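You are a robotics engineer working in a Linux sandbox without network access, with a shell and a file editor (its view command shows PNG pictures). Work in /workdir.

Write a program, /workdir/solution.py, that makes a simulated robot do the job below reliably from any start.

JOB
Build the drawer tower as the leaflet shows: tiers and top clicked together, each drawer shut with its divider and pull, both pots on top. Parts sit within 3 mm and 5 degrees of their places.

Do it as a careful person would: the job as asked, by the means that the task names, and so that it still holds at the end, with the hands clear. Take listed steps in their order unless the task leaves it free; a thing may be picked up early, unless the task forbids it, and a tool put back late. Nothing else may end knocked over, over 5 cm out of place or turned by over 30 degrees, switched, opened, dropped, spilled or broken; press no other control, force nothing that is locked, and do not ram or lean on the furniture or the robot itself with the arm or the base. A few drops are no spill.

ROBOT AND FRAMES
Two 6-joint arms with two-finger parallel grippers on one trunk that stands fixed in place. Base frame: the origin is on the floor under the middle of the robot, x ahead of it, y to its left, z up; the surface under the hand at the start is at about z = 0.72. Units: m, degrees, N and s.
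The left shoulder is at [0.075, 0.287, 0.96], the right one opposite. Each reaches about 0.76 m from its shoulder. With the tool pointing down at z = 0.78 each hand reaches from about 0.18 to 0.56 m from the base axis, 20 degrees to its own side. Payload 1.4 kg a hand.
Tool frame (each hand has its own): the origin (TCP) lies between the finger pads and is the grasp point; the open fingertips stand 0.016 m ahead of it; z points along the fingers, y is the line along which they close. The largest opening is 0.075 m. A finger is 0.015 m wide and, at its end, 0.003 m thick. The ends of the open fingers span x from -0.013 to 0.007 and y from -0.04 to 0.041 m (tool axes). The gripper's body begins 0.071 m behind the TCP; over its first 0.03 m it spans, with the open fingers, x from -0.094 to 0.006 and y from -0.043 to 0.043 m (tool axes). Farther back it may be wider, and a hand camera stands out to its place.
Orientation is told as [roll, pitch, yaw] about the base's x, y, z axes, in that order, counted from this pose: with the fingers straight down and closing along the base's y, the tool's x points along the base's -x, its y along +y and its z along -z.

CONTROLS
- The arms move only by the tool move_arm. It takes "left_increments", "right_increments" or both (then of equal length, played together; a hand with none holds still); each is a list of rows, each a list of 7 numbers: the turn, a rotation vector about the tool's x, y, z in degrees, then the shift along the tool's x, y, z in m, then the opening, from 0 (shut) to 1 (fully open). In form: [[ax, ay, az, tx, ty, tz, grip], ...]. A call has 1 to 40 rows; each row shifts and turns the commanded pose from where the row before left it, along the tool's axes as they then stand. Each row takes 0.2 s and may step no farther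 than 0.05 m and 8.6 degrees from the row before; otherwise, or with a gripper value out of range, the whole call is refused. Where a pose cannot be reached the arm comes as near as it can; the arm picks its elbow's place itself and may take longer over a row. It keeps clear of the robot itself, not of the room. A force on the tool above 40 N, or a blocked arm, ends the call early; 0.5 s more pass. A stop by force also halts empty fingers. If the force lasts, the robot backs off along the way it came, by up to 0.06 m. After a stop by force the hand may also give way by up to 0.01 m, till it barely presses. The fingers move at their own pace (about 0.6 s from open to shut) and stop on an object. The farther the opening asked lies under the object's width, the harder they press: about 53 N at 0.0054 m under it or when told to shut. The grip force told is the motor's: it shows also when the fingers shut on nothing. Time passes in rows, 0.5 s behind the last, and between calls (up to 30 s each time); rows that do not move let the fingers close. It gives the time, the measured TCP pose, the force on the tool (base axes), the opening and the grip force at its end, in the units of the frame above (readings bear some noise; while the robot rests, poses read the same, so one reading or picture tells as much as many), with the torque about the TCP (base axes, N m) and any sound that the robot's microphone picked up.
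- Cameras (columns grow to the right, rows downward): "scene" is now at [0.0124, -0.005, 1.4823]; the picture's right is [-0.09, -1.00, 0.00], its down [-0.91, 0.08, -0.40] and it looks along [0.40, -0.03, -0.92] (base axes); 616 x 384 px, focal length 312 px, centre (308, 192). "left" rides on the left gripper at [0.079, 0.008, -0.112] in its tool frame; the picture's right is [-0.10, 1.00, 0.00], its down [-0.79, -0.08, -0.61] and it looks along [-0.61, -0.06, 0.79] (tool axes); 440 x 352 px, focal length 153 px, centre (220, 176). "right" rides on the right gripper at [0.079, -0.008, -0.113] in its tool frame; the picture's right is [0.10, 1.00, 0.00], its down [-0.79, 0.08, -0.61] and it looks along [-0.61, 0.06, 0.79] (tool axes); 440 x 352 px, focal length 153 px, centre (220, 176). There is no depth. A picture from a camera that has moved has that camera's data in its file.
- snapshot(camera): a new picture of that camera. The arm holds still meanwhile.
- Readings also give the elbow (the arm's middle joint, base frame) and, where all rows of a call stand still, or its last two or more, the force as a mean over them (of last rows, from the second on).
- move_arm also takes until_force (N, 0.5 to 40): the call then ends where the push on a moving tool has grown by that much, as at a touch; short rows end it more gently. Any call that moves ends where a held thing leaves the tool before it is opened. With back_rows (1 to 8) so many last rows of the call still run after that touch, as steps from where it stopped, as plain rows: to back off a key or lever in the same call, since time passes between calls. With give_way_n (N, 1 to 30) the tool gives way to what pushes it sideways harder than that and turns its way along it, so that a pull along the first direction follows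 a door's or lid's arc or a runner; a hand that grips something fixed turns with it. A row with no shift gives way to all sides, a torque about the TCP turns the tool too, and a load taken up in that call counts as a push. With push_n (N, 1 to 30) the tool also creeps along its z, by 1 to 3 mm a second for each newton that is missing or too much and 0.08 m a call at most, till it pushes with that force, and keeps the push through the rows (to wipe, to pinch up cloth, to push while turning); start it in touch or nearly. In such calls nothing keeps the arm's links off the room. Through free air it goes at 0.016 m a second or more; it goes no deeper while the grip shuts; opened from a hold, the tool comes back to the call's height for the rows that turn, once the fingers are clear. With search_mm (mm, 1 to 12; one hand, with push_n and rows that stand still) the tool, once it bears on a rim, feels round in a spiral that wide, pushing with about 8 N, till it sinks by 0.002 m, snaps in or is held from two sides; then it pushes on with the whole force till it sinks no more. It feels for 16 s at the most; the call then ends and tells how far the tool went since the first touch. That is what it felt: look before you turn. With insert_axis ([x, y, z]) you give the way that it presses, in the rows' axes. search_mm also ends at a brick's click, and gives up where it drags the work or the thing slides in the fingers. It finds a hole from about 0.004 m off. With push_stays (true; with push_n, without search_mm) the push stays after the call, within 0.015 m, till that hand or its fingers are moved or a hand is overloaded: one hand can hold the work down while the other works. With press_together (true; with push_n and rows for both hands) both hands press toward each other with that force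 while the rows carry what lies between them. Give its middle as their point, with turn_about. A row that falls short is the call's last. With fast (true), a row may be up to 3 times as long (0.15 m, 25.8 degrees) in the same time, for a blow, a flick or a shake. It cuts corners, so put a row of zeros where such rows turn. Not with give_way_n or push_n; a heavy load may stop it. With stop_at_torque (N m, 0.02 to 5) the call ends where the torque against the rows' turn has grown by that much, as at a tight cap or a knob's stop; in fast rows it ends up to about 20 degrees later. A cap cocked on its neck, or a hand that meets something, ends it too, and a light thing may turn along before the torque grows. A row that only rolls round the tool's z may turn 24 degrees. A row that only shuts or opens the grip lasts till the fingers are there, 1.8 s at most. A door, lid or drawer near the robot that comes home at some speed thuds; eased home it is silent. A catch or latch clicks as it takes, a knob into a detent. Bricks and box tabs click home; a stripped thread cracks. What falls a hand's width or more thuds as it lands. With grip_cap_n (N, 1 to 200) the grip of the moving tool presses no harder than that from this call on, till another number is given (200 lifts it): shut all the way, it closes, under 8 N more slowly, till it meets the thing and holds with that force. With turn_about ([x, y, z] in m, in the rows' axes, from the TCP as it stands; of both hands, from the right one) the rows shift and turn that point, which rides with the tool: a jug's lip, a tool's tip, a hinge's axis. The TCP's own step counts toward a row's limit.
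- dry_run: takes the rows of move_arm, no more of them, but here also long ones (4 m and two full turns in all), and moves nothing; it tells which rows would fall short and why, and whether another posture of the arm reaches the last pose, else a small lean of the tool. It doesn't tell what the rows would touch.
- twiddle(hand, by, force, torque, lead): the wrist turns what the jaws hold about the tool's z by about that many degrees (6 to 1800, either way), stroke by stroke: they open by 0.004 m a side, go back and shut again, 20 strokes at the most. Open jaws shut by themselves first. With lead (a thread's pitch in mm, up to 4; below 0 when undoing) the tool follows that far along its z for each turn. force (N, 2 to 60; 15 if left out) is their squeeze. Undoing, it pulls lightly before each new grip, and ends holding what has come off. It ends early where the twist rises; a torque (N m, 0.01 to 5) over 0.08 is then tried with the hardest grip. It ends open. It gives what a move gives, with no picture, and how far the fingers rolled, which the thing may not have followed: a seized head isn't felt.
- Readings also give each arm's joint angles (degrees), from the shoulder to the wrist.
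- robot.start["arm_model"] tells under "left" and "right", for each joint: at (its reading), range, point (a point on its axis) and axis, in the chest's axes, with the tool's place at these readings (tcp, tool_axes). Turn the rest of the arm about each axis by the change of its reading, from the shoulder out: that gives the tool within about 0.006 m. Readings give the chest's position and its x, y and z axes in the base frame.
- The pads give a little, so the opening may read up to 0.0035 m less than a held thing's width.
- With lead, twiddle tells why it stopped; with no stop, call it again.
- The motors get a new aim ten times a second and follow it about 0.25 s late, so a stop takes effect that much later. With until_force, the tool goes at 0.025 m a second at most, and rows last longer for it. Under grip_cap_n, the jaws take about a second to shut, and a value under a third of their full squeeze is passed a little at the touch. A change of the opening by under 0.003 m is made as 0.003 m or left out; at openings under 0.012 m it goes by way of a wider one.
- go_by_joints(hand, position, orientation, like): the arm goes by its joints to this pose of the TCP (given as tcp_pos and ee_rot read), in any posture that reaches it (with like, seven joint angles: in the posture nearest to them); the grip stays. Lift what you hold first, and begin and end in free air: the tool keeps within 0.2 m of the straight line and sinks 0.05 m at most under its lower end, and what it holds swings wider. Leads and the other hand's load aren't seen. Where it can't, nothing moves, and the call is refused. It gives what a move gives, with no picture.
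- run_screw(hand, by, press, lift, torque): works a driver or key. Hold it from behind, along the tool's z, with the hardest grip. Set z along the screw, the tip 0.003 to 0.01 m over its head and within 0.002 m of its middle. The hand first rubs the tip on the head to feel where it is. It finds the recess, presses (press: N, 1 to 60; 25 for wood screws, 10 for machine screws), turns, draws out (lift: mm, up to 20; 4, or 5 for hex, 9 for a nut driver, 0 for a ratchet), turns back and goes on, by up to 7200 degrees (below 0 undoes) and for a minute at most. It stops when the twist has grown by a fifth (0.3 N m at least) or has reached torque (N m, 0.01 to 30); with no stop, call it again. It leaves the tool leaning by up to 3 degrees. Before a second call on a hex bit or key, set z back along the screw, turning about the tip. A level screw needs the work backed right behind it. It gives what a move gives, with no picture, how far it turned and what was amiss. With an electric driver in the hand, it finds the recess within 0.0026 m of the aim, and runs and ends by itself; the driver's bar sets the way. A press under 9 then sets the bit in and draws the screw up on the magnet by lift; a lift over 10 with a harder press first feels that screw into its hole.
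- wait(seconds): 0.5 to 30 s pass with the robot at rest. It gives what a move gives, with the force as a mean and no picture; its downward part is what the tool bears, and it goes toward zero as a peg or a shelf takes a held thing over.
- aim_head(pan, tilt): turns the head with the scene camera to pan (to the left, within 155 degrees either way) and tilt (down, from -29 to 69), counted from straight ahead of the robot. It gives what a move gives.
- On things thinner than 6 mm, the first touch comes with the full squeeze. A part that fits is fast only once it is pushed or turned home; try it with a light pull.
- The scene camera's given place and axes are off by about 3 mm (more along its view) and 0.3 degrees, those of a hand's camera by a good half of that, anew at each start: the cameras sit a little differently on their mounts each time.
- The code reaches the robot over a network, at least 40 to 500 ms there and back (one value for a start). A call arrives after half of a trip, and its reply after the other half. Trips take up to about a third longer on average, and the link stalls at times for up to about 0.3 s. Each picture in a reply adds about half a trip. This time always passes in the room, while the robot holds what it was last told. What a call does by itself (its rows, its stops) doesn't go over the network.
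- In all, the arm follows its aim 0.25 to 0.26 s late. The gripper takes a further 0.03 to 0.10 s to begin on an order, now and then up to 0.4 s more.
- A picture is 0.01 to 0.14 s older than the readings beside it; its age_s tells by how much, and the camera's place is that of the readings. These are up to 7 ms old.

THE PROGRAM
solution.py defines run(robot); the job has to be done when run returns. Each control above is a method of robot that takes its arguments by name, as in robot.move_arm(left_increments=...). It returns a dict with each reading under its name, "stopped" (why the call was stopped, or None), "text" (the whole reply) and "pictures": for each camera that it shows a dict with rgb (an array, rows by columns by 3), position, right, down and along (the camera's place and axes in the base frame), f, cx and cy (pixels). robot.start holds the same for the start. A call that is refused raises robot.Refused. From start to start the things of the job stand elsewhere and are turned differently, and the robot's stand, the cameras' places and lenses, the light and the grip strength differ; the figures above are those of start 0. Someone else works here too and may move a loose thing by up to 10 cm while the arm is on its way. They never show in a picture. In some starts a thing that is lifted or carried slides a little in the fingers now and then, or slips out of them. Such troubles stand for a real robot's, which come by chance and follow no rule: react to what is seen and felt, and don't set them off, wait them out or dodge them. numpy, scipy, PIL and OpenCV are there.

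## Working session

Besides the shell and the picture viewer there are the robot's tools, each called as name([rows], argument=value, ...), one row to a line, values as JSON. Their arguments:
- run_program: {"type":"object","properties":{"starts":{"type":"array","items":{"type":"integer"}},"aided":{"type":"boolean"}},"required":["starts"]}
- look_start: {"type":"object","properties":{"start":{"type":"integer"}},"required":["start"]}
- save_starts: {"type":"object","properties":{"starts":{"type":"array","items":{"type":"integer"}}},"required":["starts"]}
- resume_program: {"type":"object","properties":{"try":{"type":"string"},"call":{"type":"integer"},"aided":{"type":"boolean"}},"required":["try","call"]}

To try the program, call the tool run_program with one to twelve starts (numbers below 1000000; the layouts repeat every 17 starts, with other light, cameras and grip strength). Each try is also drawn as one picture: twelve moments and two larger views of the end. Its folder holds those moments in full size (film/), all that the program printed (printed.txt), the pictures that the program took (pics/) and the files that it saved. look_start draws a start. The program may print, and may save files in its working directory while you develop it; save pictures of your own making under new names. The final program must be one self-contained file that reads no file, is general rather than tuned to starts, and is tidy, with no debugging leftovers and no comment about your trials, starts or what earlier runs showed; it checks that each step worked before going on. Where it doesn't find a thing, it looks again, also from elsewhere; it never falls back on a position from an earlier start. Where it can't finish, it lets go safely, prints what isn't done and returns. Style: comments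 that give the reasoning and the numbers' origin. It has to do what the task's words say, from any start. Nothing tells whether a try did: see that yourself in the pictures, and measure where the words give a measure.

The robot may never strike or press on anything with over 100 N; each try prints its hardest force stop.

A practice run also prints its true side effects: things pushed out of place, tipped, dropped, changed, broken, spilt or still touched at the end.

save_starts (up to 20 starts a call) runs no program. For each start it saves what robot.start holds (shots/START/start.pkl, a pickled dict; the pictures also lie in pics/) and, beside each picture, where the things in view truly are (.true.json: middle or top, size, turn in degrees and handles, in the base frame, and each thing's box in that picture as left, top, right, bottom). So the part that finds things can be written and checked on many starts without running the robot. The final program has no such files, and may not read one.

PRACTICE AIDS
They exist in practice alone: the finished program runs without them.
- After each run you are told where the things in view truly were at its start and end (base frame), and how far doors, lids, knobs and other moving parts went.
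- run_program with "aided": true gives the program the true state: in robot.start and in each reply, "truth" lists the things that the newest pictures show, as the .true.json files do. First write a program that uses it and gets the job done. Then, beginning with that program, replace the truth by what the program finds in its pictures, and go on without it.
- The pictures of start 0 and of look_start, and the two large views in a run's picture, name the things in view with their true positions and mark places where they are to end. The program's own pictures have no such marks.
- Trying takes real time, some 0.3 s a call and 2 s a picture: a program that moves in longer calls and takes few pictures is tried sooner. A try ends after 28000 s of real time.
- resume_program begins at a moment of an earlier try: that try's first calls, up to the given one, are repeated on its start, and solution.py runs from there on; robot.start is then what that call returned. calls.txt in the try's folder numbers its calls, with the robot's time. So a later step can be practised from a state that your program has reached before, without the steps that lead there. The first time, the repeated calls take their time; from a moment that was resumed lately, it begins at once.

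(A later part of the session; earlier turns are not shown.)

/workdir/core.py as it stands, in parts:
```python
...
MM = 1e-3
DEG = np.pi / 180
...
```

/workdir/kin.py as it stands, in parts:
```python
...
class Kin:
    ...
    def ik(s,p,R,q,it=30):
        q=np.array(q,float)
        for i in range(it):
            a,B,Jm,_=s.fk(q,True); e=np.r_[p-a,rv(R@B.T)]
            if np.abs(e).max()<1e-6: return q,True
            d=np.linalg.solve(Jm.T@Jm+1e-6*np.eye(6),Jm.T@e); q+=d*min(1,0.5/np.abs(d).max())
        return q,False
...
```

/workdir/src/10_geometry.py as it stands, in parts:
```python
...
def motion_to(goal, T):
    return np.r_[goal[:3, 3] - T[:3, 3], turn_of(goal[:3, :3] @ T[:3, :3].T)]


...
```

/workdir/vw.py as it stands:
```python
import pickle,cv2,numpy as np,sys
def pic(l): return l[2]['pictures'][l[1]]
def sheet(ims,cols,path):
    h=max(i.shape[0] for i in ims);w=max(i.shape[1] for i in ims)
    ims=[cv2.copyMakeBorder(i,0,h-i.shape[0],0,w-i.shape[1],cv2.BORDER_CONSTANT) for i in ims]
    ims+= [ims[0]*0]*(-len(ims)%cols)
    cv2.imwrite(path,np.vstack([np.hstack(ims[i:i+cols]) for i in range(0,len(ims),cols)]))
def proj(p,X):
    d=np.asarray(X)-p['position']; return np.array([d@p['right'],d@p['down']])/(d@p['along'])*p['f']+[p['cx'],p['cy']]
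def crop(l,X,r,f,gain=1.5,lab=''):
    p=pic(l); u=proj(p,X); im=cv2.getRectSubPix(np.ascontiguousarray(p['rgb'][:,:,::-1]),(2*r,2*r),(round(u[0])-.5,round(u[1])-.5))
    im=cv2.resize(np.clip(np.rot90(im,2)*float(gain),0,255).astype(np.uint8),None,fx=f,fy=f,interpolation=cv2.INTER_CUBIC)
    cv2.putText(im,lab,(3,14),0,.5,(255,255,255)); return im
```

```bash
cd /workdir && cat > a1.py <<'EOF'
import pickle,numpy as np,sys
np.set_printoptions(precision=2,suppress=True,linewidth=170)
L=pickle.load(open(sys.argv[1],'rb')); q0=L[4][2]
pq=L[0][3]
for i,(tag,t,qc,qm,c,m,F) in enumerate(L):
    if tag=='rnd' and i>58: pq=qm; continue
    print('%-8s %5.1f'%(tag,t),'lag',np.degrees(qc-qm),'moved',np.degrees(qm-pq),'err',((m[0]-c[0])*1e3).round(1)); pq=qm
EOF
python3 a1.py runs/008_start0/L.pkl
```

```text
go         5.2 lag [-0.    0.65 -0.82  0.48  0.   -0.3 ] moved [0. 0. 0. 0. 0. 0.] err [-0.8 -0.3  1.1]
wait       8.1 lag [ 0.01  0.62 -0.72  0.42  0.   -0.39] moved [-0.01  0.03 -0.1   0.07  0.    0.09] err [-0.7 -0.2  1.3]
wait      10.8 lag [-0.01  0.6  -0.68  0.4   0.   -0.31] moved [ 0.02  0.02 -0.04  0.02 -0.   -0.08] err [-0.7 -0.1  1.3]
wait      13.5 lag [-0.02  0.56 -0.61  0.37  0.   -0.32] moved [ 0.    0.04 -0.07  0.03  0.    0.  ] err [-0.6  0.   1.3]
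gbj       14.5 lag [ 0.    0.16  0.49 -0.33  0.   -0.3 ] moved [-0.02  0.84  2.7  -3.54 -0.   -0.02] err [0.8 0.9 3.1]
wait      17.2 lag [ 0.    0.2   0.42 -0.3   0.   -0.3 ] moved [-0.   -0.04  0.07 -0.03 -0.   -0.  ] err [0.7 0.8 3.1]
wait      19.9 lag [ 0.01  0.09  0.6  -0.46  0.03 -0.29] moved [-0.01  0.11 -0.18  0.16 -0.03 -0.01] err [0.7 0.8 3.1]
wait      22.7 lag [ 0.02  0.12  0.51 -0.41  0.03 -0.28] moved [-0.   -0.04  0.08 -0.05  0.   -0.  ] err [0.6 0.7 3. ]
all 0.0   23.6 lag [ 0.02  0.12  0.49 -0.39  0.03 -0.28] moved [-0.    0.    0.02 -0.02 -0.   -0.  ] err [0.6 0.7 2.9]
all 0.1   24.6 lag [ 0.06  0.34 -0.54  0.4   0.13 -0.14] moved [ 0.05 -0.12  1.13 -0.69  0.   -0.05] err [-0.3 -0.2  0.1]
all 0.2   25.5 lag [ 0.06  0.35 -0.29  0.17  0.01 -0.24] moved [ 0.1   0.09 -0.15  0.34  0.22  0.2 ] err [ 0.  -0.2  1.2]
all 0.3   26.4 lag [ 0.2   0.25 -0.06 -0.05  0.22  0.2 ] moved [-0.04  0.2  -0.13  0.31 -0.12 -0.34] err [ 0.5 -0.8  1.6]
all 0.4   27.3 lag [ 0.1   0.33 -0.05  0.2   0.11  0.  ] moved [ 0.2   0.01  0.1  -0.14  0.22  0.3 ] err [1.1 0.3 1.9]
all 0.5   28.2 lag [ 0.13  0.37 -0.1   0.19  0.2   0.03] moved [0.07 0.07 0.14 0.1  0.   0.07] err [0.9 0.3 2. ]
all 0.6   29.2 lag [ 0.04  0.19 -0.15 -0.2   0.08 -0.05] moved [0.19 0.27 0.15 0.49 0.23 0.18] err [-1.  -0.8  1. ]
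all 0.7   30.1 lag [ 0.15  0.33 -0.18  0.12  0.24  0.06] moved [-0.01 -0.04  0.14 -0.22 -0.06 -0.01] err [ 0.4 -0.2  1.5]
all 0.8   31.0 lag [-0.    0.47 -0.18  0.21  0.16  0.  ] moved [ 0.25 -0.04  0.1   0.01  0.19  0.15] err [0.3 0.8 2.4]
all 0.9   31.9 lag [ 0.12  0.25 -0.03  0.06  0.22  0.03] moved [-0.03  0.33 -0.05  0.26  0.03  0.07] err [0.5 0.1 1.5]
all 1.0   32.8 lag [ 0.21  0.46 -0.43  0.44  0.36  0.13] moved [ 0.01 -0.11  0.5  -0.29 -0.03  0.01] err [ 0.7 -0.1  1.3]
all 1.1   33.8 lag [ 0.11  0.53 -0.39  0.54  0.18  0.12] moved [ 0.2   0.03  0.06 -0.    0.28  0.1 ] err [1.2 0.4 1.7]
all 1.2   34.7 lag [ 0.19  0.49 -0.17  0.34  0.28  0.2 ] moved [ 0.02  0.14 -0.13  0.3  -0.    0.02] err [1.5 0.3 2.4]
all 1.3   35.6 lag [ 0.17  0.07  0.17 -0.16  0.25  0.3 ] moved [ 0.12  0.52 -0.24  0.6   0.13  0.01] err [ 0.6 -0.4  1.2]
all 1.4   36.7 lag [0.07 0.19 0.05 0.08 0.17 0.2 ] moved [ 0.2  -0.02  0.22 -0.14  0.18  0.2 ] err [0.7 0.4 1.3]
all 1.5   37.7 lag [ 0.1   0.19 -0.2   0.27  0.18  0.24] moved [ 0.07  0.1   0.35 -0.09  0.09  0.06] err [ 0.6 -0.   0.4]
all 1.4   38.6 lag [ 0.    0.01  0.14 -0.07  0.14  0.13] moved [ 0.    0.08 -0.44  0.24 -0.06  0.  ] err [0.1 0.5 0.6]
all 1.3   39.6 lag [ 0.   -0.16  0.37 -0.3   0.1   0.13] moved [-0.1   0.07 -0.33  0.13 -0.06 -0.1 ] err [0.1 0.3 0.5]
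all 1.2   40.7 lag [ 0.06 -0.24  0.01  0.16  0.   -0.02] moved [-0.15 -0.02  0.26 -0.56 -0.    0.05] err [ 0.5 -0.1 -1.7]
all 1.1   41.6 lag [-0.07 -0.36  0.07 -0.08 -0.09 -0.15] moved [ 0.03  0.03 -0.16  0.14 -0.    0.03] err [-0.6 -0.1 -2.1]
all 1.0   42.6 lag [-0.17 -0.37  0.15 -0.04 -0.23 -0.26] moved [-0.   -0.1  -0.18 -0.14  0.03  0.01] err [-0.5  0.6 -1.9]
all 0.9   43.5 lag [-0.25 -0.56  0.4  -0.39 -0.33 -0.24] moved [-0.02  0.09 -0.35  0.25  0.01 -0.12] err [-1.1  0.4 -2.1]
all 0.8   44.4 lag [-0.25 -0.46  0.17 -0.08 -0.28 -0.24] moved [-0.1  -0.19  0.13 -0.41 -0.15 -0.1 ] err [-0.9  0.7 -2.5]
all 0.7   45.4 lag [-0.16 -0.35 -0.05  0.13 -0.1  -0.15] moved [-0.2  -0.21  0.12 -0.32 -0.28 -0.19] err [-0.7  0.6 -2.7]
all 0.6   46.3 lag [-0.18 -0.45 -0.15  0.03 -0.21 -0.17] moved [-0.08  0.   -0.   -0.    0.   -0.08] err [-1.5 -0.2 -3.6]
all 0.5   47.2 lag [-0.18 -0.04 -0.48  0.45 -0.15 -0.18] moved [-0.1  -0.51  0.23 -0.51 -0.16 -0.09] err [-1.   0.5 -2.4]
all 0.4   48.2 lag [-0.24 -0.22 -0.43  0.14 -0.31 -0.33] moved [-0.04  0.07 -0.15  0.2   0.06  0.06] err [-2.  -0.3 -3.2]
all 0.3   49.1 lag [-0.29 -0.34  0.21 -0.2  -0.25 -0.39] moved [-0.05  0.02 -0.74  0.25 -0.16 -0.05] err [-1.2  1.1 -1.4]
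all 0.2   50.2 lag [-0.21 -0.33  0.28 -0.33 -0.22 -0.31] moved [-0.18 -0.11 -0.17  0.03 -0.13 -0.18] err [-1.1  0.6 -1. ]
all 0.1   51.1 lag [-0.24 -0.27 -0.16 -0.02 -0.29 -0.44] moved [-0.07 -0.15  0.34 -0.41 -0.03  0.03] err [-1.7  0.2 -2.5]
all -0.0  52.0 lag [-0.17 -0.24 -0.16  0.34 -0.19 -0.37] moved [-0.16 -0.14 -0.1  -0.45 -0.2  -0.16] err [-0.3  1.  -2.5]
wait      54.7 lag [-0.16 -0.31 -0.07  0.23 -0.16 -0.36] moved [-0.01  0.08 -0.09  0.11 -0.03 -0.01] err [-0.4  0.9 -2.6]
wait      57.4 lag [-0.15 -0.3  -0.1   0.24 -0.16 -0.35] moved [-0.01 -0.02  0.03 -0.01  0.   -0.01] err [-0.4  0.8 -2.6]
wait      60.1 lag [-0.15 -0.16 -0.31  0.32 -0.16 -0.35] moved [ 0.   -0.14  0.22 -0.08 -0.    0.  ] err [-0.8  0.5 -2.5]
rnd       61.2 lag [-0.   -0.13  0.26 -0.11 -0.18 -0.19] moved [-0.09 -0.1  -0.25  0.48 -0.25  0.01] err [0.7 0.1 0.1]
rnd       62.1 lag [ 0.23  0.17 -0.04 -0.39 -0.18 -0.21] moved [ 0.36  0.25 -0.38 -0.41 -0.04 -0.14] err [ 0.1 -2.5  1.2]
rnd       63.0 lag [-0.34 -0.45 -0.13  0.05 -0.13 -0.24] moved [-1.24  0.03 -0.18 -0.17 -0.01 -0.15] err [-2.2  1.2 -3.7]
rnd       63.9 lag [-0.02  0.29 -0.16  0.44 -0.15 -0.25] moved [ 1.05 -0.11  0.59  0.66 -0.05  0.35] err [1.3 0.9 1. ]
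rnd       64.9 lag [ 0.16 -0.05 -0.49  0.04 -0.   -0.18] moved [ 0.06 -0.13  0.02 -0.74 -0.04 -0.14] err [-1.1 -2.1 -2.2]
rnd       65.8 lag [-0.22 -0.32  0.24 -0.12  0.2  -0.14] moved [-0.57  0.12 -0.44  0.89  0.13  0.03] err [-1.2  1.9 -1.2]
rnd       66.7 lag [-0.11 -0.29  0.28  0.1  -0.1   0.28] moved [ 0.07  0.01  0.43  0.26 -0.44  0.16] err [ 0.8  1.  -1.1]
rnd       67.8 lag [ 0.09  0.21  0.04 -0.17  0.19  0.1 ] moved [ 0.8  -0.04 -0.02 -0.64  1.06  0.4 ] err [-0.1 -0.3  1.7]
rnd       68.7 lag [-0.11 -0.01  0.32 -0.46 -0.2  -0.28] moved [ 0.43  0.48 -0.23 -0.16 -0.35 -0.27] err [-0.6  0.1  1.4]
rnd       69.6 lag [-0.21 -0.44  0.41 -0.14 -0.2  -0.2 ] moved [-1.44 -0.02 -0.06  0.63 -0.58 -0.74] err [-0.1  1.3 -1.5]
rnd       70.5 lag [ 0.24 -0.43 -0.04 -0.03  0.12 -0.07] moved [-0.03 -0.8   1.11 -0.7   0.43  0.08] err [ 0.1 -1.6 -3. ]
rnd       71.5 lag [ 0.11  0.38 -0.22 -0.1  -0.03 -0.04] moved [ 1.14  0.44 -0.38 -0.79  0.02  0.44] err [-0.1 -1.2  1.9]
rnd       72.4 lag [-0.02 -0.43  0.28 -0.07 -0.17  0.14] moved [-0.15 -0.16  0.09  0.42 -0.22 -0.05] err [ 0.6 -0.1 -1.9]
rnd       73.3 lag [-0.2   0.7  -0.65  0.44 -0.1  -0.17] moved [-0.3   0.18  0.12 -0.17  0.07 -0.7 ] err [-0.9  0.9  2.1]
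rnd       74.2 lag [-0.06 -0.08  0.17 -0.23 -0.14  0.23] moved [-0.8   0.1  -0.63  1.64 -0.15  0.99] err [-0.2 -0.3  0.2]
rnd       75.2 lag [ 0.08  0.24 -0.09 -0.26  0.12 -0.06] moved [ 0.35  0.15 -0.24 -0.98  0.24 -0.04] err [-0.8 -0.8  1.5]
rnd       76.1 lag [ 0.09 -0.71 -0.07 -0.25  0.26  0.01] moved [ 0.21 -0.13 -0.47 -0.34 -0.01 -0.09] err [-1.9 -1.4 -5. ]
dith     100.9 lag [ 0.02  0.03  0.   -0.15  0.15 -0.01] moved [0.8  0.02 0.98 0.25 1.71 0.59] err [-0.6 -0.1  0.3]
dith     104.3 lag [ 0.05 -0.16  0.11  0.04  0.05 -0.05] moved [-0.53  1.06 -0.46 -0.4  -0.38 -0.03] err [ 0.5  0.1 -0.7]
dith     107.7 lag [-0.07 -0.03 -0.42  0.29 -0.08 -0.04] moved [ 0.55 -1.17  0.87  0.37 -0.13  0.05] err [-0.8 -0.3 -1.9]
dith     111.0 lag [-0.1   0.1   0.    0.18  0.12  0.04] moved [-0.53  0.85 -0.87 -0.29 -0.32 -0.23] err [0.1 1.4 0.6]
dith     114.5 lag [ 0.02  0.02 -0.59  0.58 -0.01  0.28] moved [ 0.12 -0.39  0.62 -0.32  0.03 -0.38] err [-0.  -0.6 -2.4]
dith     117.8 lag [ 0.05  0.16 -0.15  0.04 -0.1   0.02] moved [ 0.8  -0.06 -0.49  0.19  0.21  0.5 ] err [ 0.2 -0.7  0.5]
dith     121.1 lag [ 0.05 -0.02 -0.16  0.    0.14 -0.08] moved [-0.81 -0.35 -0.14  0.87  0.2  -0.01] err [-0.7 -0.4 -0.7]
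dith     124.5 lag [-0.03  0.27 -0.5   0.36 -0.04 -0.06] moved [-0.   -0.23 -0.16 -0.75 -0.28 -0.21] err [-0.4 -0.2 -0.2]
dith     127.8 lag [-0.02 -0.06 -0.3   0.15 -0.02 -0.  ] moved [-0.13  0.71  0.33 -0.26  0.5   0.47] err [-0.8 -0.4 -1.6]
dith     131.1 lag [-0.01 -0.12 -0.03  0.19 -0.13  0.13] moved [-0.11  0.01 -0.    0.48 -0.47 -0.11] err [ 0.6 -0.  -1.1]
same     133.1 lag [-0.09 -0.32 -0.35 -0.2  -0.21 -0.16] moved [ 0.72  0.22  0.57 -0.83  0.54  0.02] err [-2.4 -1.7 -3.4]
same     135.1 lag [-0.19 -0.33 -0.55 -0.08 -0.32 -0.18] moved [-0.31 -0.37  0.05  1.14 -0.05 -0.11] err [-3.  -1.6 -4.2]
same     137.0 lag [-0.15 -0.58  0.2  -0.42 -0.19 -0.11] moved [ 0.38  0.11 -0.46  0.26 -0.29 -0.02] err [-1.7 -0.5 -2.9]
same     138.9 lag [-0.14 -0.64  0.33 -0.56 -0.22 -0.17] moved [-0.66  0.59 -0.33 -0.07 -0.06  0.24] err [-1.7 -0.6 -2.8]
same     140.9 lag [-0.14 -0.18 -0.5  -0.16 -0.25 -0.32] moved [ 0.56 -0.69  0.85 -0.35  0.38 -0.03] err [-2.9 -1.5 -3. ]
same     142.8 lag [-0.19 -0.36 -0.18 -0.19 -0.18 -0.28] moved [-0.15 -0.24 -0.25  0.08  0.03 -0.05] err [-2.3 -0.5 -3. ]
same     144.7 lag [-0.14 -0.26 -0.06 -0.22 -0.19 -0.17] moved [-0.04  0.03  0.05 -0.42 -0.42  0.06] err [-1.6 -0.5 -1.9]
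same     146.6 lag [-0.19 -0.21 -0.58  0.03 -0.16 -0.24] moved [ 0.39  0.35  0.09 -0.16  0.23 -0.01] err [-3.  -0.9 -3.6]
same     148.6 lag [-0.31 -0.23 -0.35 -0.21 -0.39 -0.48] moved [ 0.18  0.12 -0.61  1.27  0.17 -0.02] err [-3.1 -0.6 -2.8]
same     150.5 lag [-0.31 -0.63  0.2  -0.55 -0.29 -0.36] moved [-0.06  0.19 -0.21 -0.21  0.27  0.44] err [-2.8 -0.1 -3.2]
```

```bash
cd /workdir && cat > a2.py <<'EOF'
from dv import *
from kin import Kin,J as JJ
D=pickle.load(open('c1.pkl','rb')); s=0
st=pickle.load(open(f'shots/{s}/start.pkl','rb')); k=Kin(st,'right')
R=[r for r in D[s] if r['tag'][0]=='j']
sc=np.r_[[MM]*3,[DEG]*3]
q0=None
for r in R[:44]:
    q=k.ik(r['read'][:3,3],r['read'][:3,:3],np.radians(r['q'])[JJ])[0]
    if q0 is None: q0=q; e0=motion_to(r['true'],r['read']); qc0=r['qc']
    print('%-7s'%r['tag'],'q/.0879',np.degrees(q-q0)/.08789,'lag',np.degrees(r['qc']-q),'true-read',(motion_to(r['true'],r['read'])-e0)/sc)
L=pickle.load(open(f'runs/007_start{s}/log.pkl','rb')); p=pic(L[-1]); print({k:v for k,v in p.items() if k!='rgb'})
EOF
python3 a2.py
```

```text
j0 0.2  q/.0879 [0. 0. 0. 0. 0. 0.] lag [-3.45  2.67 -2.87 -2.18  3.26  0.04] true-read [0. 0. 0. 0. 0. 0.]
j0 0.4  q/.0879 [ 3.31  3.43 -4.75  0.58 -1.44 -1.16] lag [-3.54  2.37 -2.45 -2.23  3.39  0.14] true-read [-0.    0.06  0.15 -0.02 -0.06  0.02]
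j0 0.6  q/.0879 [ 4.21  4.91 -8.23  2.33 -0.98 -0.76] lag [-3.42  2.23 -2.14 -2.39  3.35  0.1 ] true-read [-0.07 -0.2  -0.01  0.04 -0.03 -0.04]
j0 0.8  q/.0879 [ 5.6   5.29 -7.93  4.15 -3.14 -3.09] lag [-3.34  2.2  -2.17 -2.55  3.54  0.31] true-read [-0.16  0.29 -0.54 -0.01 -0.04 -0.04]
j0 1    q/.0879 [ 7.71  5.61 -7.89  3.76 -2.97 -2.01] lag [-3.32  2.17 -2.17 -2.51  3.53  0.21] true-read [ 0.15 -0.   -0.29  0.01 -0.02  0.  ]
j0 1.5  q/.0879 [13.46  5.71 -7.86  3.42 -2.52 -2.3 ] lag [-3.33  2.17 -2.18 -2.48  3.49  0.24] true-read [-0.27  0.52 -0.28  0.02  0.01 -0.05]
j0 2    q/.0879 [20.52  4.79 -6.54  3.06 -2.56 -1.58] lag [-3.45  2.25 -2.29 -2.45  3.49  0.18] true-read [-0.08  0.57 -0.34  0.05 -0.03 -0.05]
j0 1.8  q/.0879 [18.94  5.8  -7.45  2.92 -2.66 -2.23] lag [-3.51  2.16 -2.21 -2.44  3.5   0.23] true-read [-0.86  1.14 -0.07  0.06 -0.04  0.04]
j0 1.6  q/.0879 [17.82  5.1  -6.01  2.15 -2.71 -3.34] lag [-3.61  2.22 -2.34 -2.37  3.5   0.33] true-read [-1.1   1.77  0.01  0.08 -0.04  0.12]
j0 1.4  q/.0879 [16.73  5.   -6.37  2.62 -2.49 -1.91] lag [-3.72  2.23 -2.31 -2.41  3.48  0.2 ] true-read [-1.39  2.14 -0.31  0.06 -0.03  0.21]
j0 1.2  q/.0879 [14.1   5.52 -6.64  2.49 -2.6  -2.27] lag [-3.68  2.18 -2.28 -2.4   3.49  0.24] true-read [-1.23  2.03 -0.07  0.04 -0.02  0.21]
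j0 1    q/.0879 [10.97  5.81 -7.68  3.45 -2.89 -4.37] lag [-3.61  2.16 -2.19 -2.48  3.52  0.42] true-read [-1.43  2.07 -0.28  0.03 -0.02  0.19]
j0 0.5  q/.0879 [ 6.14  5.94 -7.64  3.19 -2.49 -3.76] lag [-3.68  2.14 -2.2  -2.46  3.48  0.37] true-read [-1.24  1.75 -0.25 -0.    0.05  0.26]
j0 0    q/.0879 [ 0.35  5.83 -6.9   2.55 -2.34 -4.73] lag [-3.68  2.15 -2.26 -2.41  3.47  0.45] true-read [-1.47  1.69 -0.13  0.09 -0.02  0.23]
j1 0.2  q/.0879 [-0.04  6.2  -6.77 -1.   -2.66 -4.76] lag [-3.64  2.32 -2.27 -2.09  3.5   0.46] true-read [-1.52  1.81  0.1   0.02  0.03  0.22]
j1 0.4  q/.0879 [-0.58  8.4  -3.29 -2.26 -2.11 -3.4 ] lag [-3.59  2.33 -2.58 -1.98  3.45  0.34] true-read [-1.22  1.68 -0.11  0.04  0.04  0.27]
j1 0.6  q/.0879 [-1.47  8.7  -2.87 -2.75 -4.52 -4.5 ] lag [-3.52  2.5  -2.62 -1.94  3.66  0.43] true-read [-1.14  1.59  0.   -0.01  0.01  0.22]
j1 0.8  q/.0879 [-0.95 13.54 -3.98 -2.14 -4.11 -4.61] lag [-3.56  2.28 -2.52 -1.99  3.63  0.44] true-read [-0.95  1.27  0.06  0.05  0.04  0.22]
j1 1    q/.0879 [-0.81 13.4  -3.68 -2.87 -4.07 -4.54] lag [-3.57  2.49 -2.54 -1.93  3.62  0.44] true-read [-0.97  1.21  0.03  0.07 -0.01  0.2 ]
j1 1.5  q/.0879 [-0.93 19.58 -2.09 -1.25 -3.78 -4.59] lag [-3.56  2.45 -2.68 -2.07  3.6   0.44] true-read [-0.75  1.4  -0.13  0.06  0.11  0.28]
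j1 2    q/.0879 [-0.27 24.41 -1.75 -4.22 -3.67 -4.65] lag [-3.62  2.52 -2.71 -1.81  3.59  0.45] true-read [-0.5   1.11 -0.23  0.06  0.14  0.23]
j1 1.8  q/.0879 [-1.42 24.47 -2.35 -4.16 -3.95 -4.67] lag [-3.52  2.32 -2.66 -1.82  3.61  0.45] true-read [-0.93  1.44 -0.22  0.06  0.12  0.33]
j1 1.6  q/.0879 [-0.86 24.36 -2.41 -3.22 -3.72 -4.64] lag [-3.57  2.13 -2.66 -1.9   3.59  0.45] true-read [-0.71  1.4  -0.36  0.03  0.15  0.28]
j1 1.4  q/.0879 [-1.56 24.47 -6.2   1.59 -3.77 -5.18] lag [-3.51  1.92 -2.32 -2.32  3.6   0.49] true-read [-1.09  1.75 -0.3   0.    0.2   0.28]
j1 1.2  q/.0879 [-1.5  21.8  -1.77 -3.49 -4.18 -4.67] lag [-3.51  1.95 -2.71 -1.87  3.63  0.45] true-read [-0.85  1.54 -0.47  0.    0.13  0.3 ]
j1 1    q/.0879 [-0.97 21.98 -4.85  1.1  -4.1  -4.73] lag [-3.56  1.73 -2.44 -2.28  3.62  0.45] true-read [-0.74  1.29 -0.5  -0.    0.16  0.27]
j1 0.5  q/.0879 [-1.26 18.05 -6.38  1.8  -4.15 -4.49] lag [-3.53  1.58 -2.31 -2.34  3.63  0.43] true-read [-1.14  1.07 -0.59  0.04  0.12  0.29]
j1 0    q/.0879 [-1.21 12.65 -7.77  2.83 -4.37 -4.46] lag [-3.54  1.55 -2.19 -2.43  3.65  0.43] true-read [-1.01  1.03 -0.41  0.07  0.01  0.24]
j2 0.2  q/.0879 [-1.88  8.58 -4.36  2.45 -4.37 -5.  ] lag [-3.48  1.91 -2.28 -2.4   3.65  0.48] true-read [-1.09  1.55 -0.58  0.02  0.07  0.24]
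j2 0.4  q/.0879 [-2.3   9.46 -1.24  0.63 -4.4  -5.05] lag [-3.44  1.83 -2.36 -2.24  3.65  0.48] true-read [-1.33  1.69 -0.34 -0.01  0.08  0.28]
j2 0.6  q/.0879 [-1.74  8.81  0.3   2.1  -4.14 -4.85] lag [-3.49  1.89 -2.29 -2.37  3.63  0.46] true-read [-1.13  1.14 -0.11  0.08  0.03  0.27]
j2 0.8  q/.0879 [-1.91  8.49  2.53  0.77 -4.15 -4.87] lag [-3.48  1.92 -2.29 -2.25  3.63  0.47] true-read [-1.16  1.24 -0.21  0.05  0.06  0.27]
j2 1    q/.0879 [-2.08  8.22  3.32  0.35 -4.35 -5.06] lag [-3.46  1.94 -2.16 -2.21  3.65  0.48] true-read [-0.99  1.46 -0.17  0.05  0.06  0.27]
j2 1.5  q/.0879 [-1.95  8.01  6.62  2.15 -3.82 -5.05] lag [-3.47  1.96 -1.95 -2.37  3.6   0.48] true-read [-0.87  1.72 -0.18  0.04  0.12  0.28]
j2 2    q/.0879 [-2.45  8.32 20.86 -3.08 -4.18 -5.84] lag [-3.43  1.94 -2.7  -1.91  3.63  0.55] true-read [-1.15  1.68 -0.15 -0.03  0.18  0.28]
j2 1.8  q/.0879 [-1.53  7.62 19.16 -1.33 -3.96 -5.49] lag [-3.51  2.   -2.75 -2.06  3.61  0.52] true-read [-0.56  1.47 -0.28 -0.09  0.25  0.25]
j2 1.6  q/.0879 [-1.38  7.45 16.11 -1.1  -4.09 -5.33] lag [-3.52  2.01 -2.68 -2.09  3.62  0.51] true-read [-0.66  1.12 -0.54  0.01  0.14  0.23]
j2 1.4  q/.0879 [-1.61  7.33 14.86 -1.1  -4.06 -5.43] lag [-3.5   2.02 -2.77 -2.08  3.62  0.51] true-read [-0.67  1.32 -0.35  0.02  0.11  0.25]
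j2 1.2  q/.0879 [-1.31  7.25 10.43  0.91 -3.97 -5.45] lag [-3.53  2.03 -2.58 -2.26  3.61  0.52] true-read [-0.54  1.32 -0.4   0.    0.16  0.19]
j2 1    q/.0879 [-2.23  7.5   8.78 -1.89 -4.49 -5.69] lag [-3.45  2.01 -2.64 -2.02  3.66  0.54] true-read [-1.06  1.36 -0.45  0.02  0.08  0.23]
j2 0.5  q/.0879 [-1.9   7.37  4.35 -0.96 -4.1  -3.94] lag [-3.48  2.02 -2.75 -2.1   3.62  0.38] true-read [-0.97  1.24 -0.23  0.07  0.02  0.24]
j2 0    q/.0879 [-2.03  7.8  -4.24  0.08 -4.4  -4.17] lag [-3.47  1.98 -2.5  -2.19  3.65  0.4 ] true-read [-1.04  1.47 -0.05 -0.    0.06  0.22]
j3 0.2  q/.0879 [-2.13  7.92 -4.48  0.11 -4.41 -4.23] lag [-3.46  1.97 -2.47 -1.99  3.65  0.41] true-read [-1.11  1.42  0.    0.01  0.03  0.21]
j3 0.4  q/.0879 [-2.28  7.72 -4.18 -0.08 -4.45 -4.28] lag [-3.44  1.99 -2.5  -1.77  3.66  0.41] true-read [-1.24  1.47 -0.05  0.01  0.02  0.21]
{'position': array([0.39, 0.4 , 0.93]), 'right': array([ 0.53,  0.84, -0.11]), 'down': array([ 0.56, -0.25,  0.79]), 'along': array([ 0.64, -0.48, -0.61]), 'f': 153.0, 'cx': 220.0, 'cy': 176.0, 'age_s': 0.024}
```

```bash
cd /workdir
python3 -c "
from dv import *
ims=[]
for s in (0,3,7):
    L=pickle.load(open(f'runs/007_start{s}/log.pkl','rb')); ims.append(pic(L[0])['rgb'][:,:,::-1])
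ims.append(cv2.imread('shots/12/pics/000_scene.png') if cv2.imread('shots/12/pics/000_scene.png') is not None else ims[0])
sheet(ims,2,'v/a.png')
st=pickle.load(open('shots/0/start.pkl','rb'))
for k,v in st['arm_model']['right'].items(): print(k,np.array(v).round(4).tolist())
print(st.keys()); print(L[0][2]['truth'][0]); print(L[0][2]['truth'][-1])
"; ls shots/12 shots/12/pics
```

```text
at [21.36, 21.13, 0.0, 85.66, 73.21, 89.92, 21.33]
range [[-148.0, 173.0], [-88.0, 118.0], [0.0, 0.0], [2.0, 175.0], [-88.0, 88.0], [2.0, 178.0], [-118.0, 118.0]]
point [[0.06, -0.3, -0.0409], [0.0786, -0.2927, 0.0], [0.0786, -0.2927, 0.0], [0.1673, -0.258, 0.2462], [0.4018, -0.1663, 0.2329], [0.4386, -0.1519, 0.1589], [0.4018, -0.1662, 0.1236]]
axis [[0.0, 0.0, 1.0], [-0.3643, 0.9313, 0.0], [0.0, 0.0, 0.0], [-0.3643, 0.9313, 0.0], [-0.3643, 0.9313, 0.0], [-0.9313, -0.3643, 0.0001], [-0.0005, 0.0012, -1.0]]
shots/12:
pics
start.pkl

shots/12/pics:
000_left.json
000_left.png
000_left.true.json
000_right.json
000_right.png
000_right.true.json
000_scene.json
000_scene.png
000_scene.true.jsonTraceback (most recent call last):
  File "<string>", line 9, in <module>
    for k,v in st['arm_model']['right'].items(): print(k,np.array(v).round(4).tolist())
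                                                         ~~~~~~~~~~~~~~~~~^^^
numpy._core._exceptions._UFuncOutputCastingError: Cannot cast ufunc 'multiply' output from dtype('float64') to dtype('bool') with casting rule 'same_kind'
```

View /workdir/v/a.png

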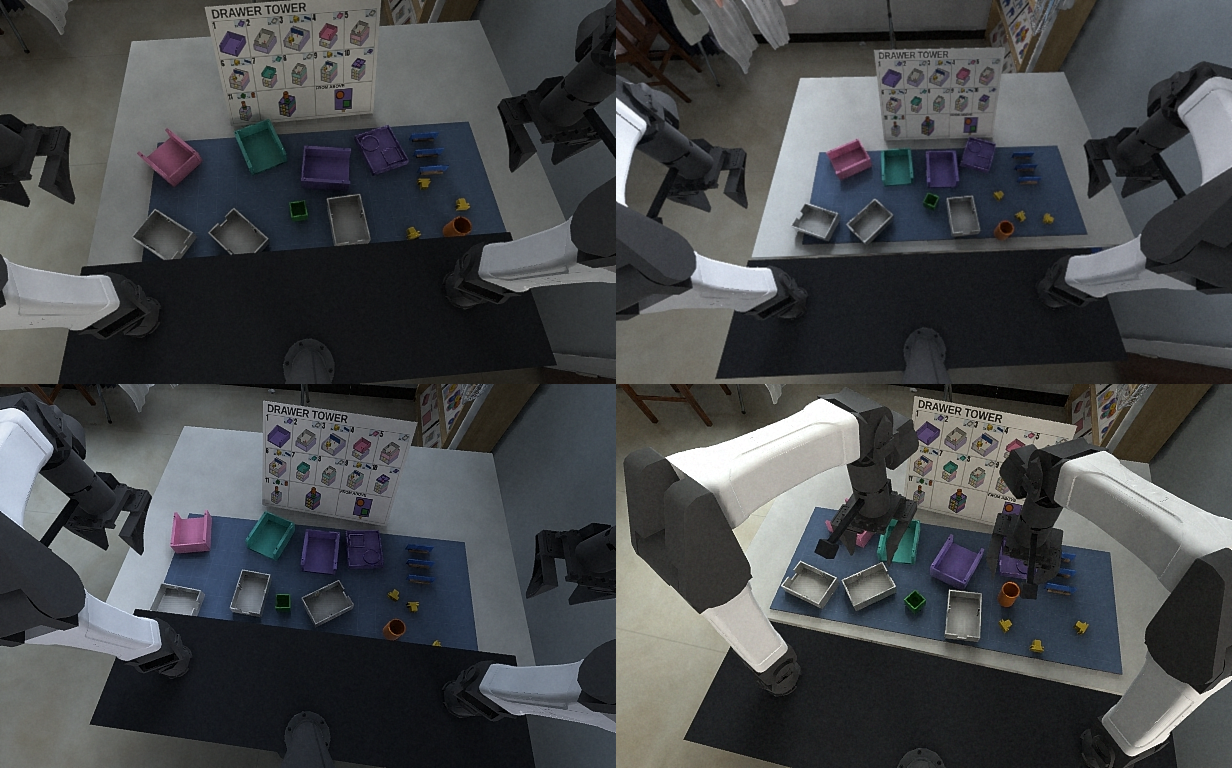

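```bash
cd /workdir && python3 -c "
import json,pickle,numpy as np
np.set_printoptions(precision=3,suppress=True,linewidth=170)
st=pickle.load(open('shots/0/start.pkl','rb')); print(list(st.keys())); print(list(st['arm_model']['right'].keys()), st['arm_model']['right']['tcp'])
for s in range(17):
    t=json.load(open(f'shots/{s}/pics/000_scene.true.json')); t=t if isinstance(t,list) else t['things'] if 'things' in t else t
    if s==0: print([ (x['name']) for x in t]); print(t[0])
    print(s,[(x['name'][:5],x['centre'],x['yaw'],x['size']) for x in t if 'board' in x['name'] or 'leaf' in x['name'] or 'sheet' in x['name']])
L=pickle.load(open('runs/008_start0/L.pkl','rb'))
for h in ('left','right'):
  for s in (0,5):
    st=pickle.load(open(f'shots/{s}/start.pkl','rb')); print(h,st[h+'_tcp_pos'],st[h+'_ee_rot'],st[h+'_joint angles'])
for s in range(17):
    st=pickle.load(open(f'shots/{s}/start.pkl','rb')); print(s,st['left_tcp_pos'],st['right_tcp_pos'],st['right_ee_rot'],st['head pan, tilt'])
"
```

```text
['stopped', 'text', 'clock', 'left_tcp_pos', 'left_ee_rot', 'left_wrist_force', 'left_wrist_torque', 'left_gripper_width', 'left_grasp_force', 'left_joint angles', 'left_elbow', 'right_tcp_pos', 'right_ee_rot', 'right_wrist_force', 'right_wrist_torque', 'right_gripper_width', 'right_grasp_force', 'right_joint angles', 'right_elbow', 'chest position', 'chest axes', 'head pan, tilt', 'pictures', 'arm_model']
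['at', 'range', 'point', 'axis', 'slides', 'tcp', 'tool_axes'] [0.3578, -0.1661, -0.0074]
['drawer tier', 'drawer pull', 'small drawer', 'drawer divider', 'drawer pull', 'small drawer', 'drawer divider', 'drawer divider', 'drawer pull', 'small drawer', 'pen cup', 'clip pot', 'drawer tier', 'drawer tier', 'top tray', 'work board']
{'name': 'drawer tier', 'centre': [0.399, -0.083, 0.751], 'size': [0.104, 0.124, 0.05], 'yaw': -9.0, 'tilt': 0, 'foot_top_z': [0.726, 0.776], 'box': [301, 145, 351, 191]}
0 [('work ', [0.356, -0.066, 0.727], -90.0, [0.9, 0.35, 0.015])]
1 [('work ', [0.358, -0.026, 0.727], -89.0, [0.9, 0.35, 0.015])]
2 [('work ', [0.452, 0.006, 0.727], -91.0, [0.9, 0.35, 0.015])]
3 [('work ', [0.41, -0.08, 0.727], -90.0, [0.9, 0.35, 0.015])]
4 [('work ', [0.409, 0.081, 0.727], -91.0, [0.9, 0.35, 0.015])]
5 [('work ', [0.37, 0.031, 0.727], -92.0, [0.9, 0.35, 0.015])]
6 [('work ', [0.413, -0.011, 0.727], -90.0, [0.9, 0.35, 0.015])]
7 [('work ', [0.36, 0.02, 0.727], -90.0, [0.9, 0.35, 0.015])]
8 [('work ', [0.41, -0.08, 0.727], -90.0, [0.9, 0.35, 0.015])]
9 [('work ', [0.46, 0.02, 0.727], -90.0, [0.9, 0.35, 0.015])]
10 [('work ', [0.412, 0.001, 0.727], -90.0, [0.9, 0.35, 0.015])]
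11 [('work ', [0.448, 0.031, 0.727], -91.0, [0.9, 0.35, 0.015])]
12 [('work ', [0.409, 0.024, 0.727], -89.0, [0.9, 0.35, 0.015])]
13 [('work ', [0.399, -0.071, 0.727], -90.0, [0.9, 0.35, 0.015])]
14 [('work ', [0.416, 0.078, 0.727], -91.0, [0.9, 0.35, 0.015])]
15 [('work ', [0.512, -0.079, 0.727], -90.0, [0.9, 0.35, 0.015])]
16 [('work ', [0.358, 0.1, 0.727], -89.0, [0.9, 0.35, 0.015])]
left [0.2605, 0.0794, 1.007] [-0.3, 0.1, -0.2] [41.9, 12.8, 0.0, 84.3, 82.8, 89.7, 41.7]
left [0.2929, 0.1609, 0.9886] [0.0, 0.0, 0.0] [26.7, 8.2, 0.0, 93.8, 78.0, 90.0, 26.7]
right [0.358, -0.166, 0.9525] [0.1, 0.0, 0.0] [21.4, 21.1, 0.0, 85.7, 73.2, 89.9, 21.3]
right [0.3135, -0.1126, 0.9801] [0.1, 0.1, 0.3] [32.2, 17.6, 0.0, 84.2, 78.2, 89.8, 31.9]
0 [0.2605, 0.0794, 1.007] [0.358, -0.166, 0.9525] [0.1, 0.0, 0.0] [-5.0, 66.6]
1 [0.3157, 0.1051, 0.9518] [0.3084, -0.1267, 0.9508] [0.4, 0.0, 0.2] [-2.7, 65.8]
2 [0.3096, 0.1236, 1.0048] [0.3397, -0.5088, 0.9519] [-0.7, -0.2, -0.1] [14.0, 64.8]
3 [0.2526, 0.1, 1.0123] [0.3254, -0.2224, 1.006] [0.3, 0.0, 0.1] [-1.8, 62.9]
4 [0.308, 0.2476, 0.9525] [0.3229, -0.0796, 0.9528] [0.4, 0.1, 0.3] [9.9, 63.0]
5 [0.2929, 0.1609, 0.9886] [0.3135, -0.1126, 0.9801] [0.1, 0.1, 0.3] [10.3, 61.7]
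6 [0.2981, 0.1512, 1.0223] [0.3555, -0.1717, 0.9517] [0.3, 0.0, 0.1] [3.4, 62.5]
7 [0.3309, 0.2173, 0.9517] [0.3105, -0.1174, 0.952] [-0.7, 0.5, 0.3] [6.9, 65.7]
8 [0.3091, 0.1245, 0.9529] [0.3816, -0.2023, 0.9526] [0.2, 0.2, 0.0] [-5.1, 61.5]
9 [0.2864, 0.173, 0.9963] [0.2722, -0.4517, 1.0016] [-0.5, 0.1, 0.0] [3.7, 59.0]
10 [0.3025, 0.1428, 0.9724] [0.3124, -0.1174, 0.9519] [-0.2, -0.2, 0.3] [-0.1, 62.2]
11 [0.3569, 0.1669, 0.952] [0.2765, -0.4452, 0.9514] [-0.1, -0.2, -0.1] [5.4, 56.4]
12 [0.2924, 0.1619, 0.9907] [0.3167, -0.1028, 0.953] [0.4, 0.1, 0.3] [11.7, 62.5]
13 [0.2549, 0.0965, 1.0209] [0.3274, -0.2183, 0.993] [0.2, 0.2, 0.1] [3.0, 62.7]
14 [0.3585, 0.255, 0.9501] [0.2683, -0.0516, 0.9809] [-0.1, -0.2, 0.2] [8.6, 62.5]
15 [0.3217, 0.0944, 0.952] [0.2996, -0.5586, 0.9531] [-0.9, 0.1, -0.1] [2.8, 59.1]
16 [0.3192, 0.2317, 0.9918] [0.326, -0.0731, 0.9516] [-0.1, -0.1, 0.2] [22.3, 63.1]
```

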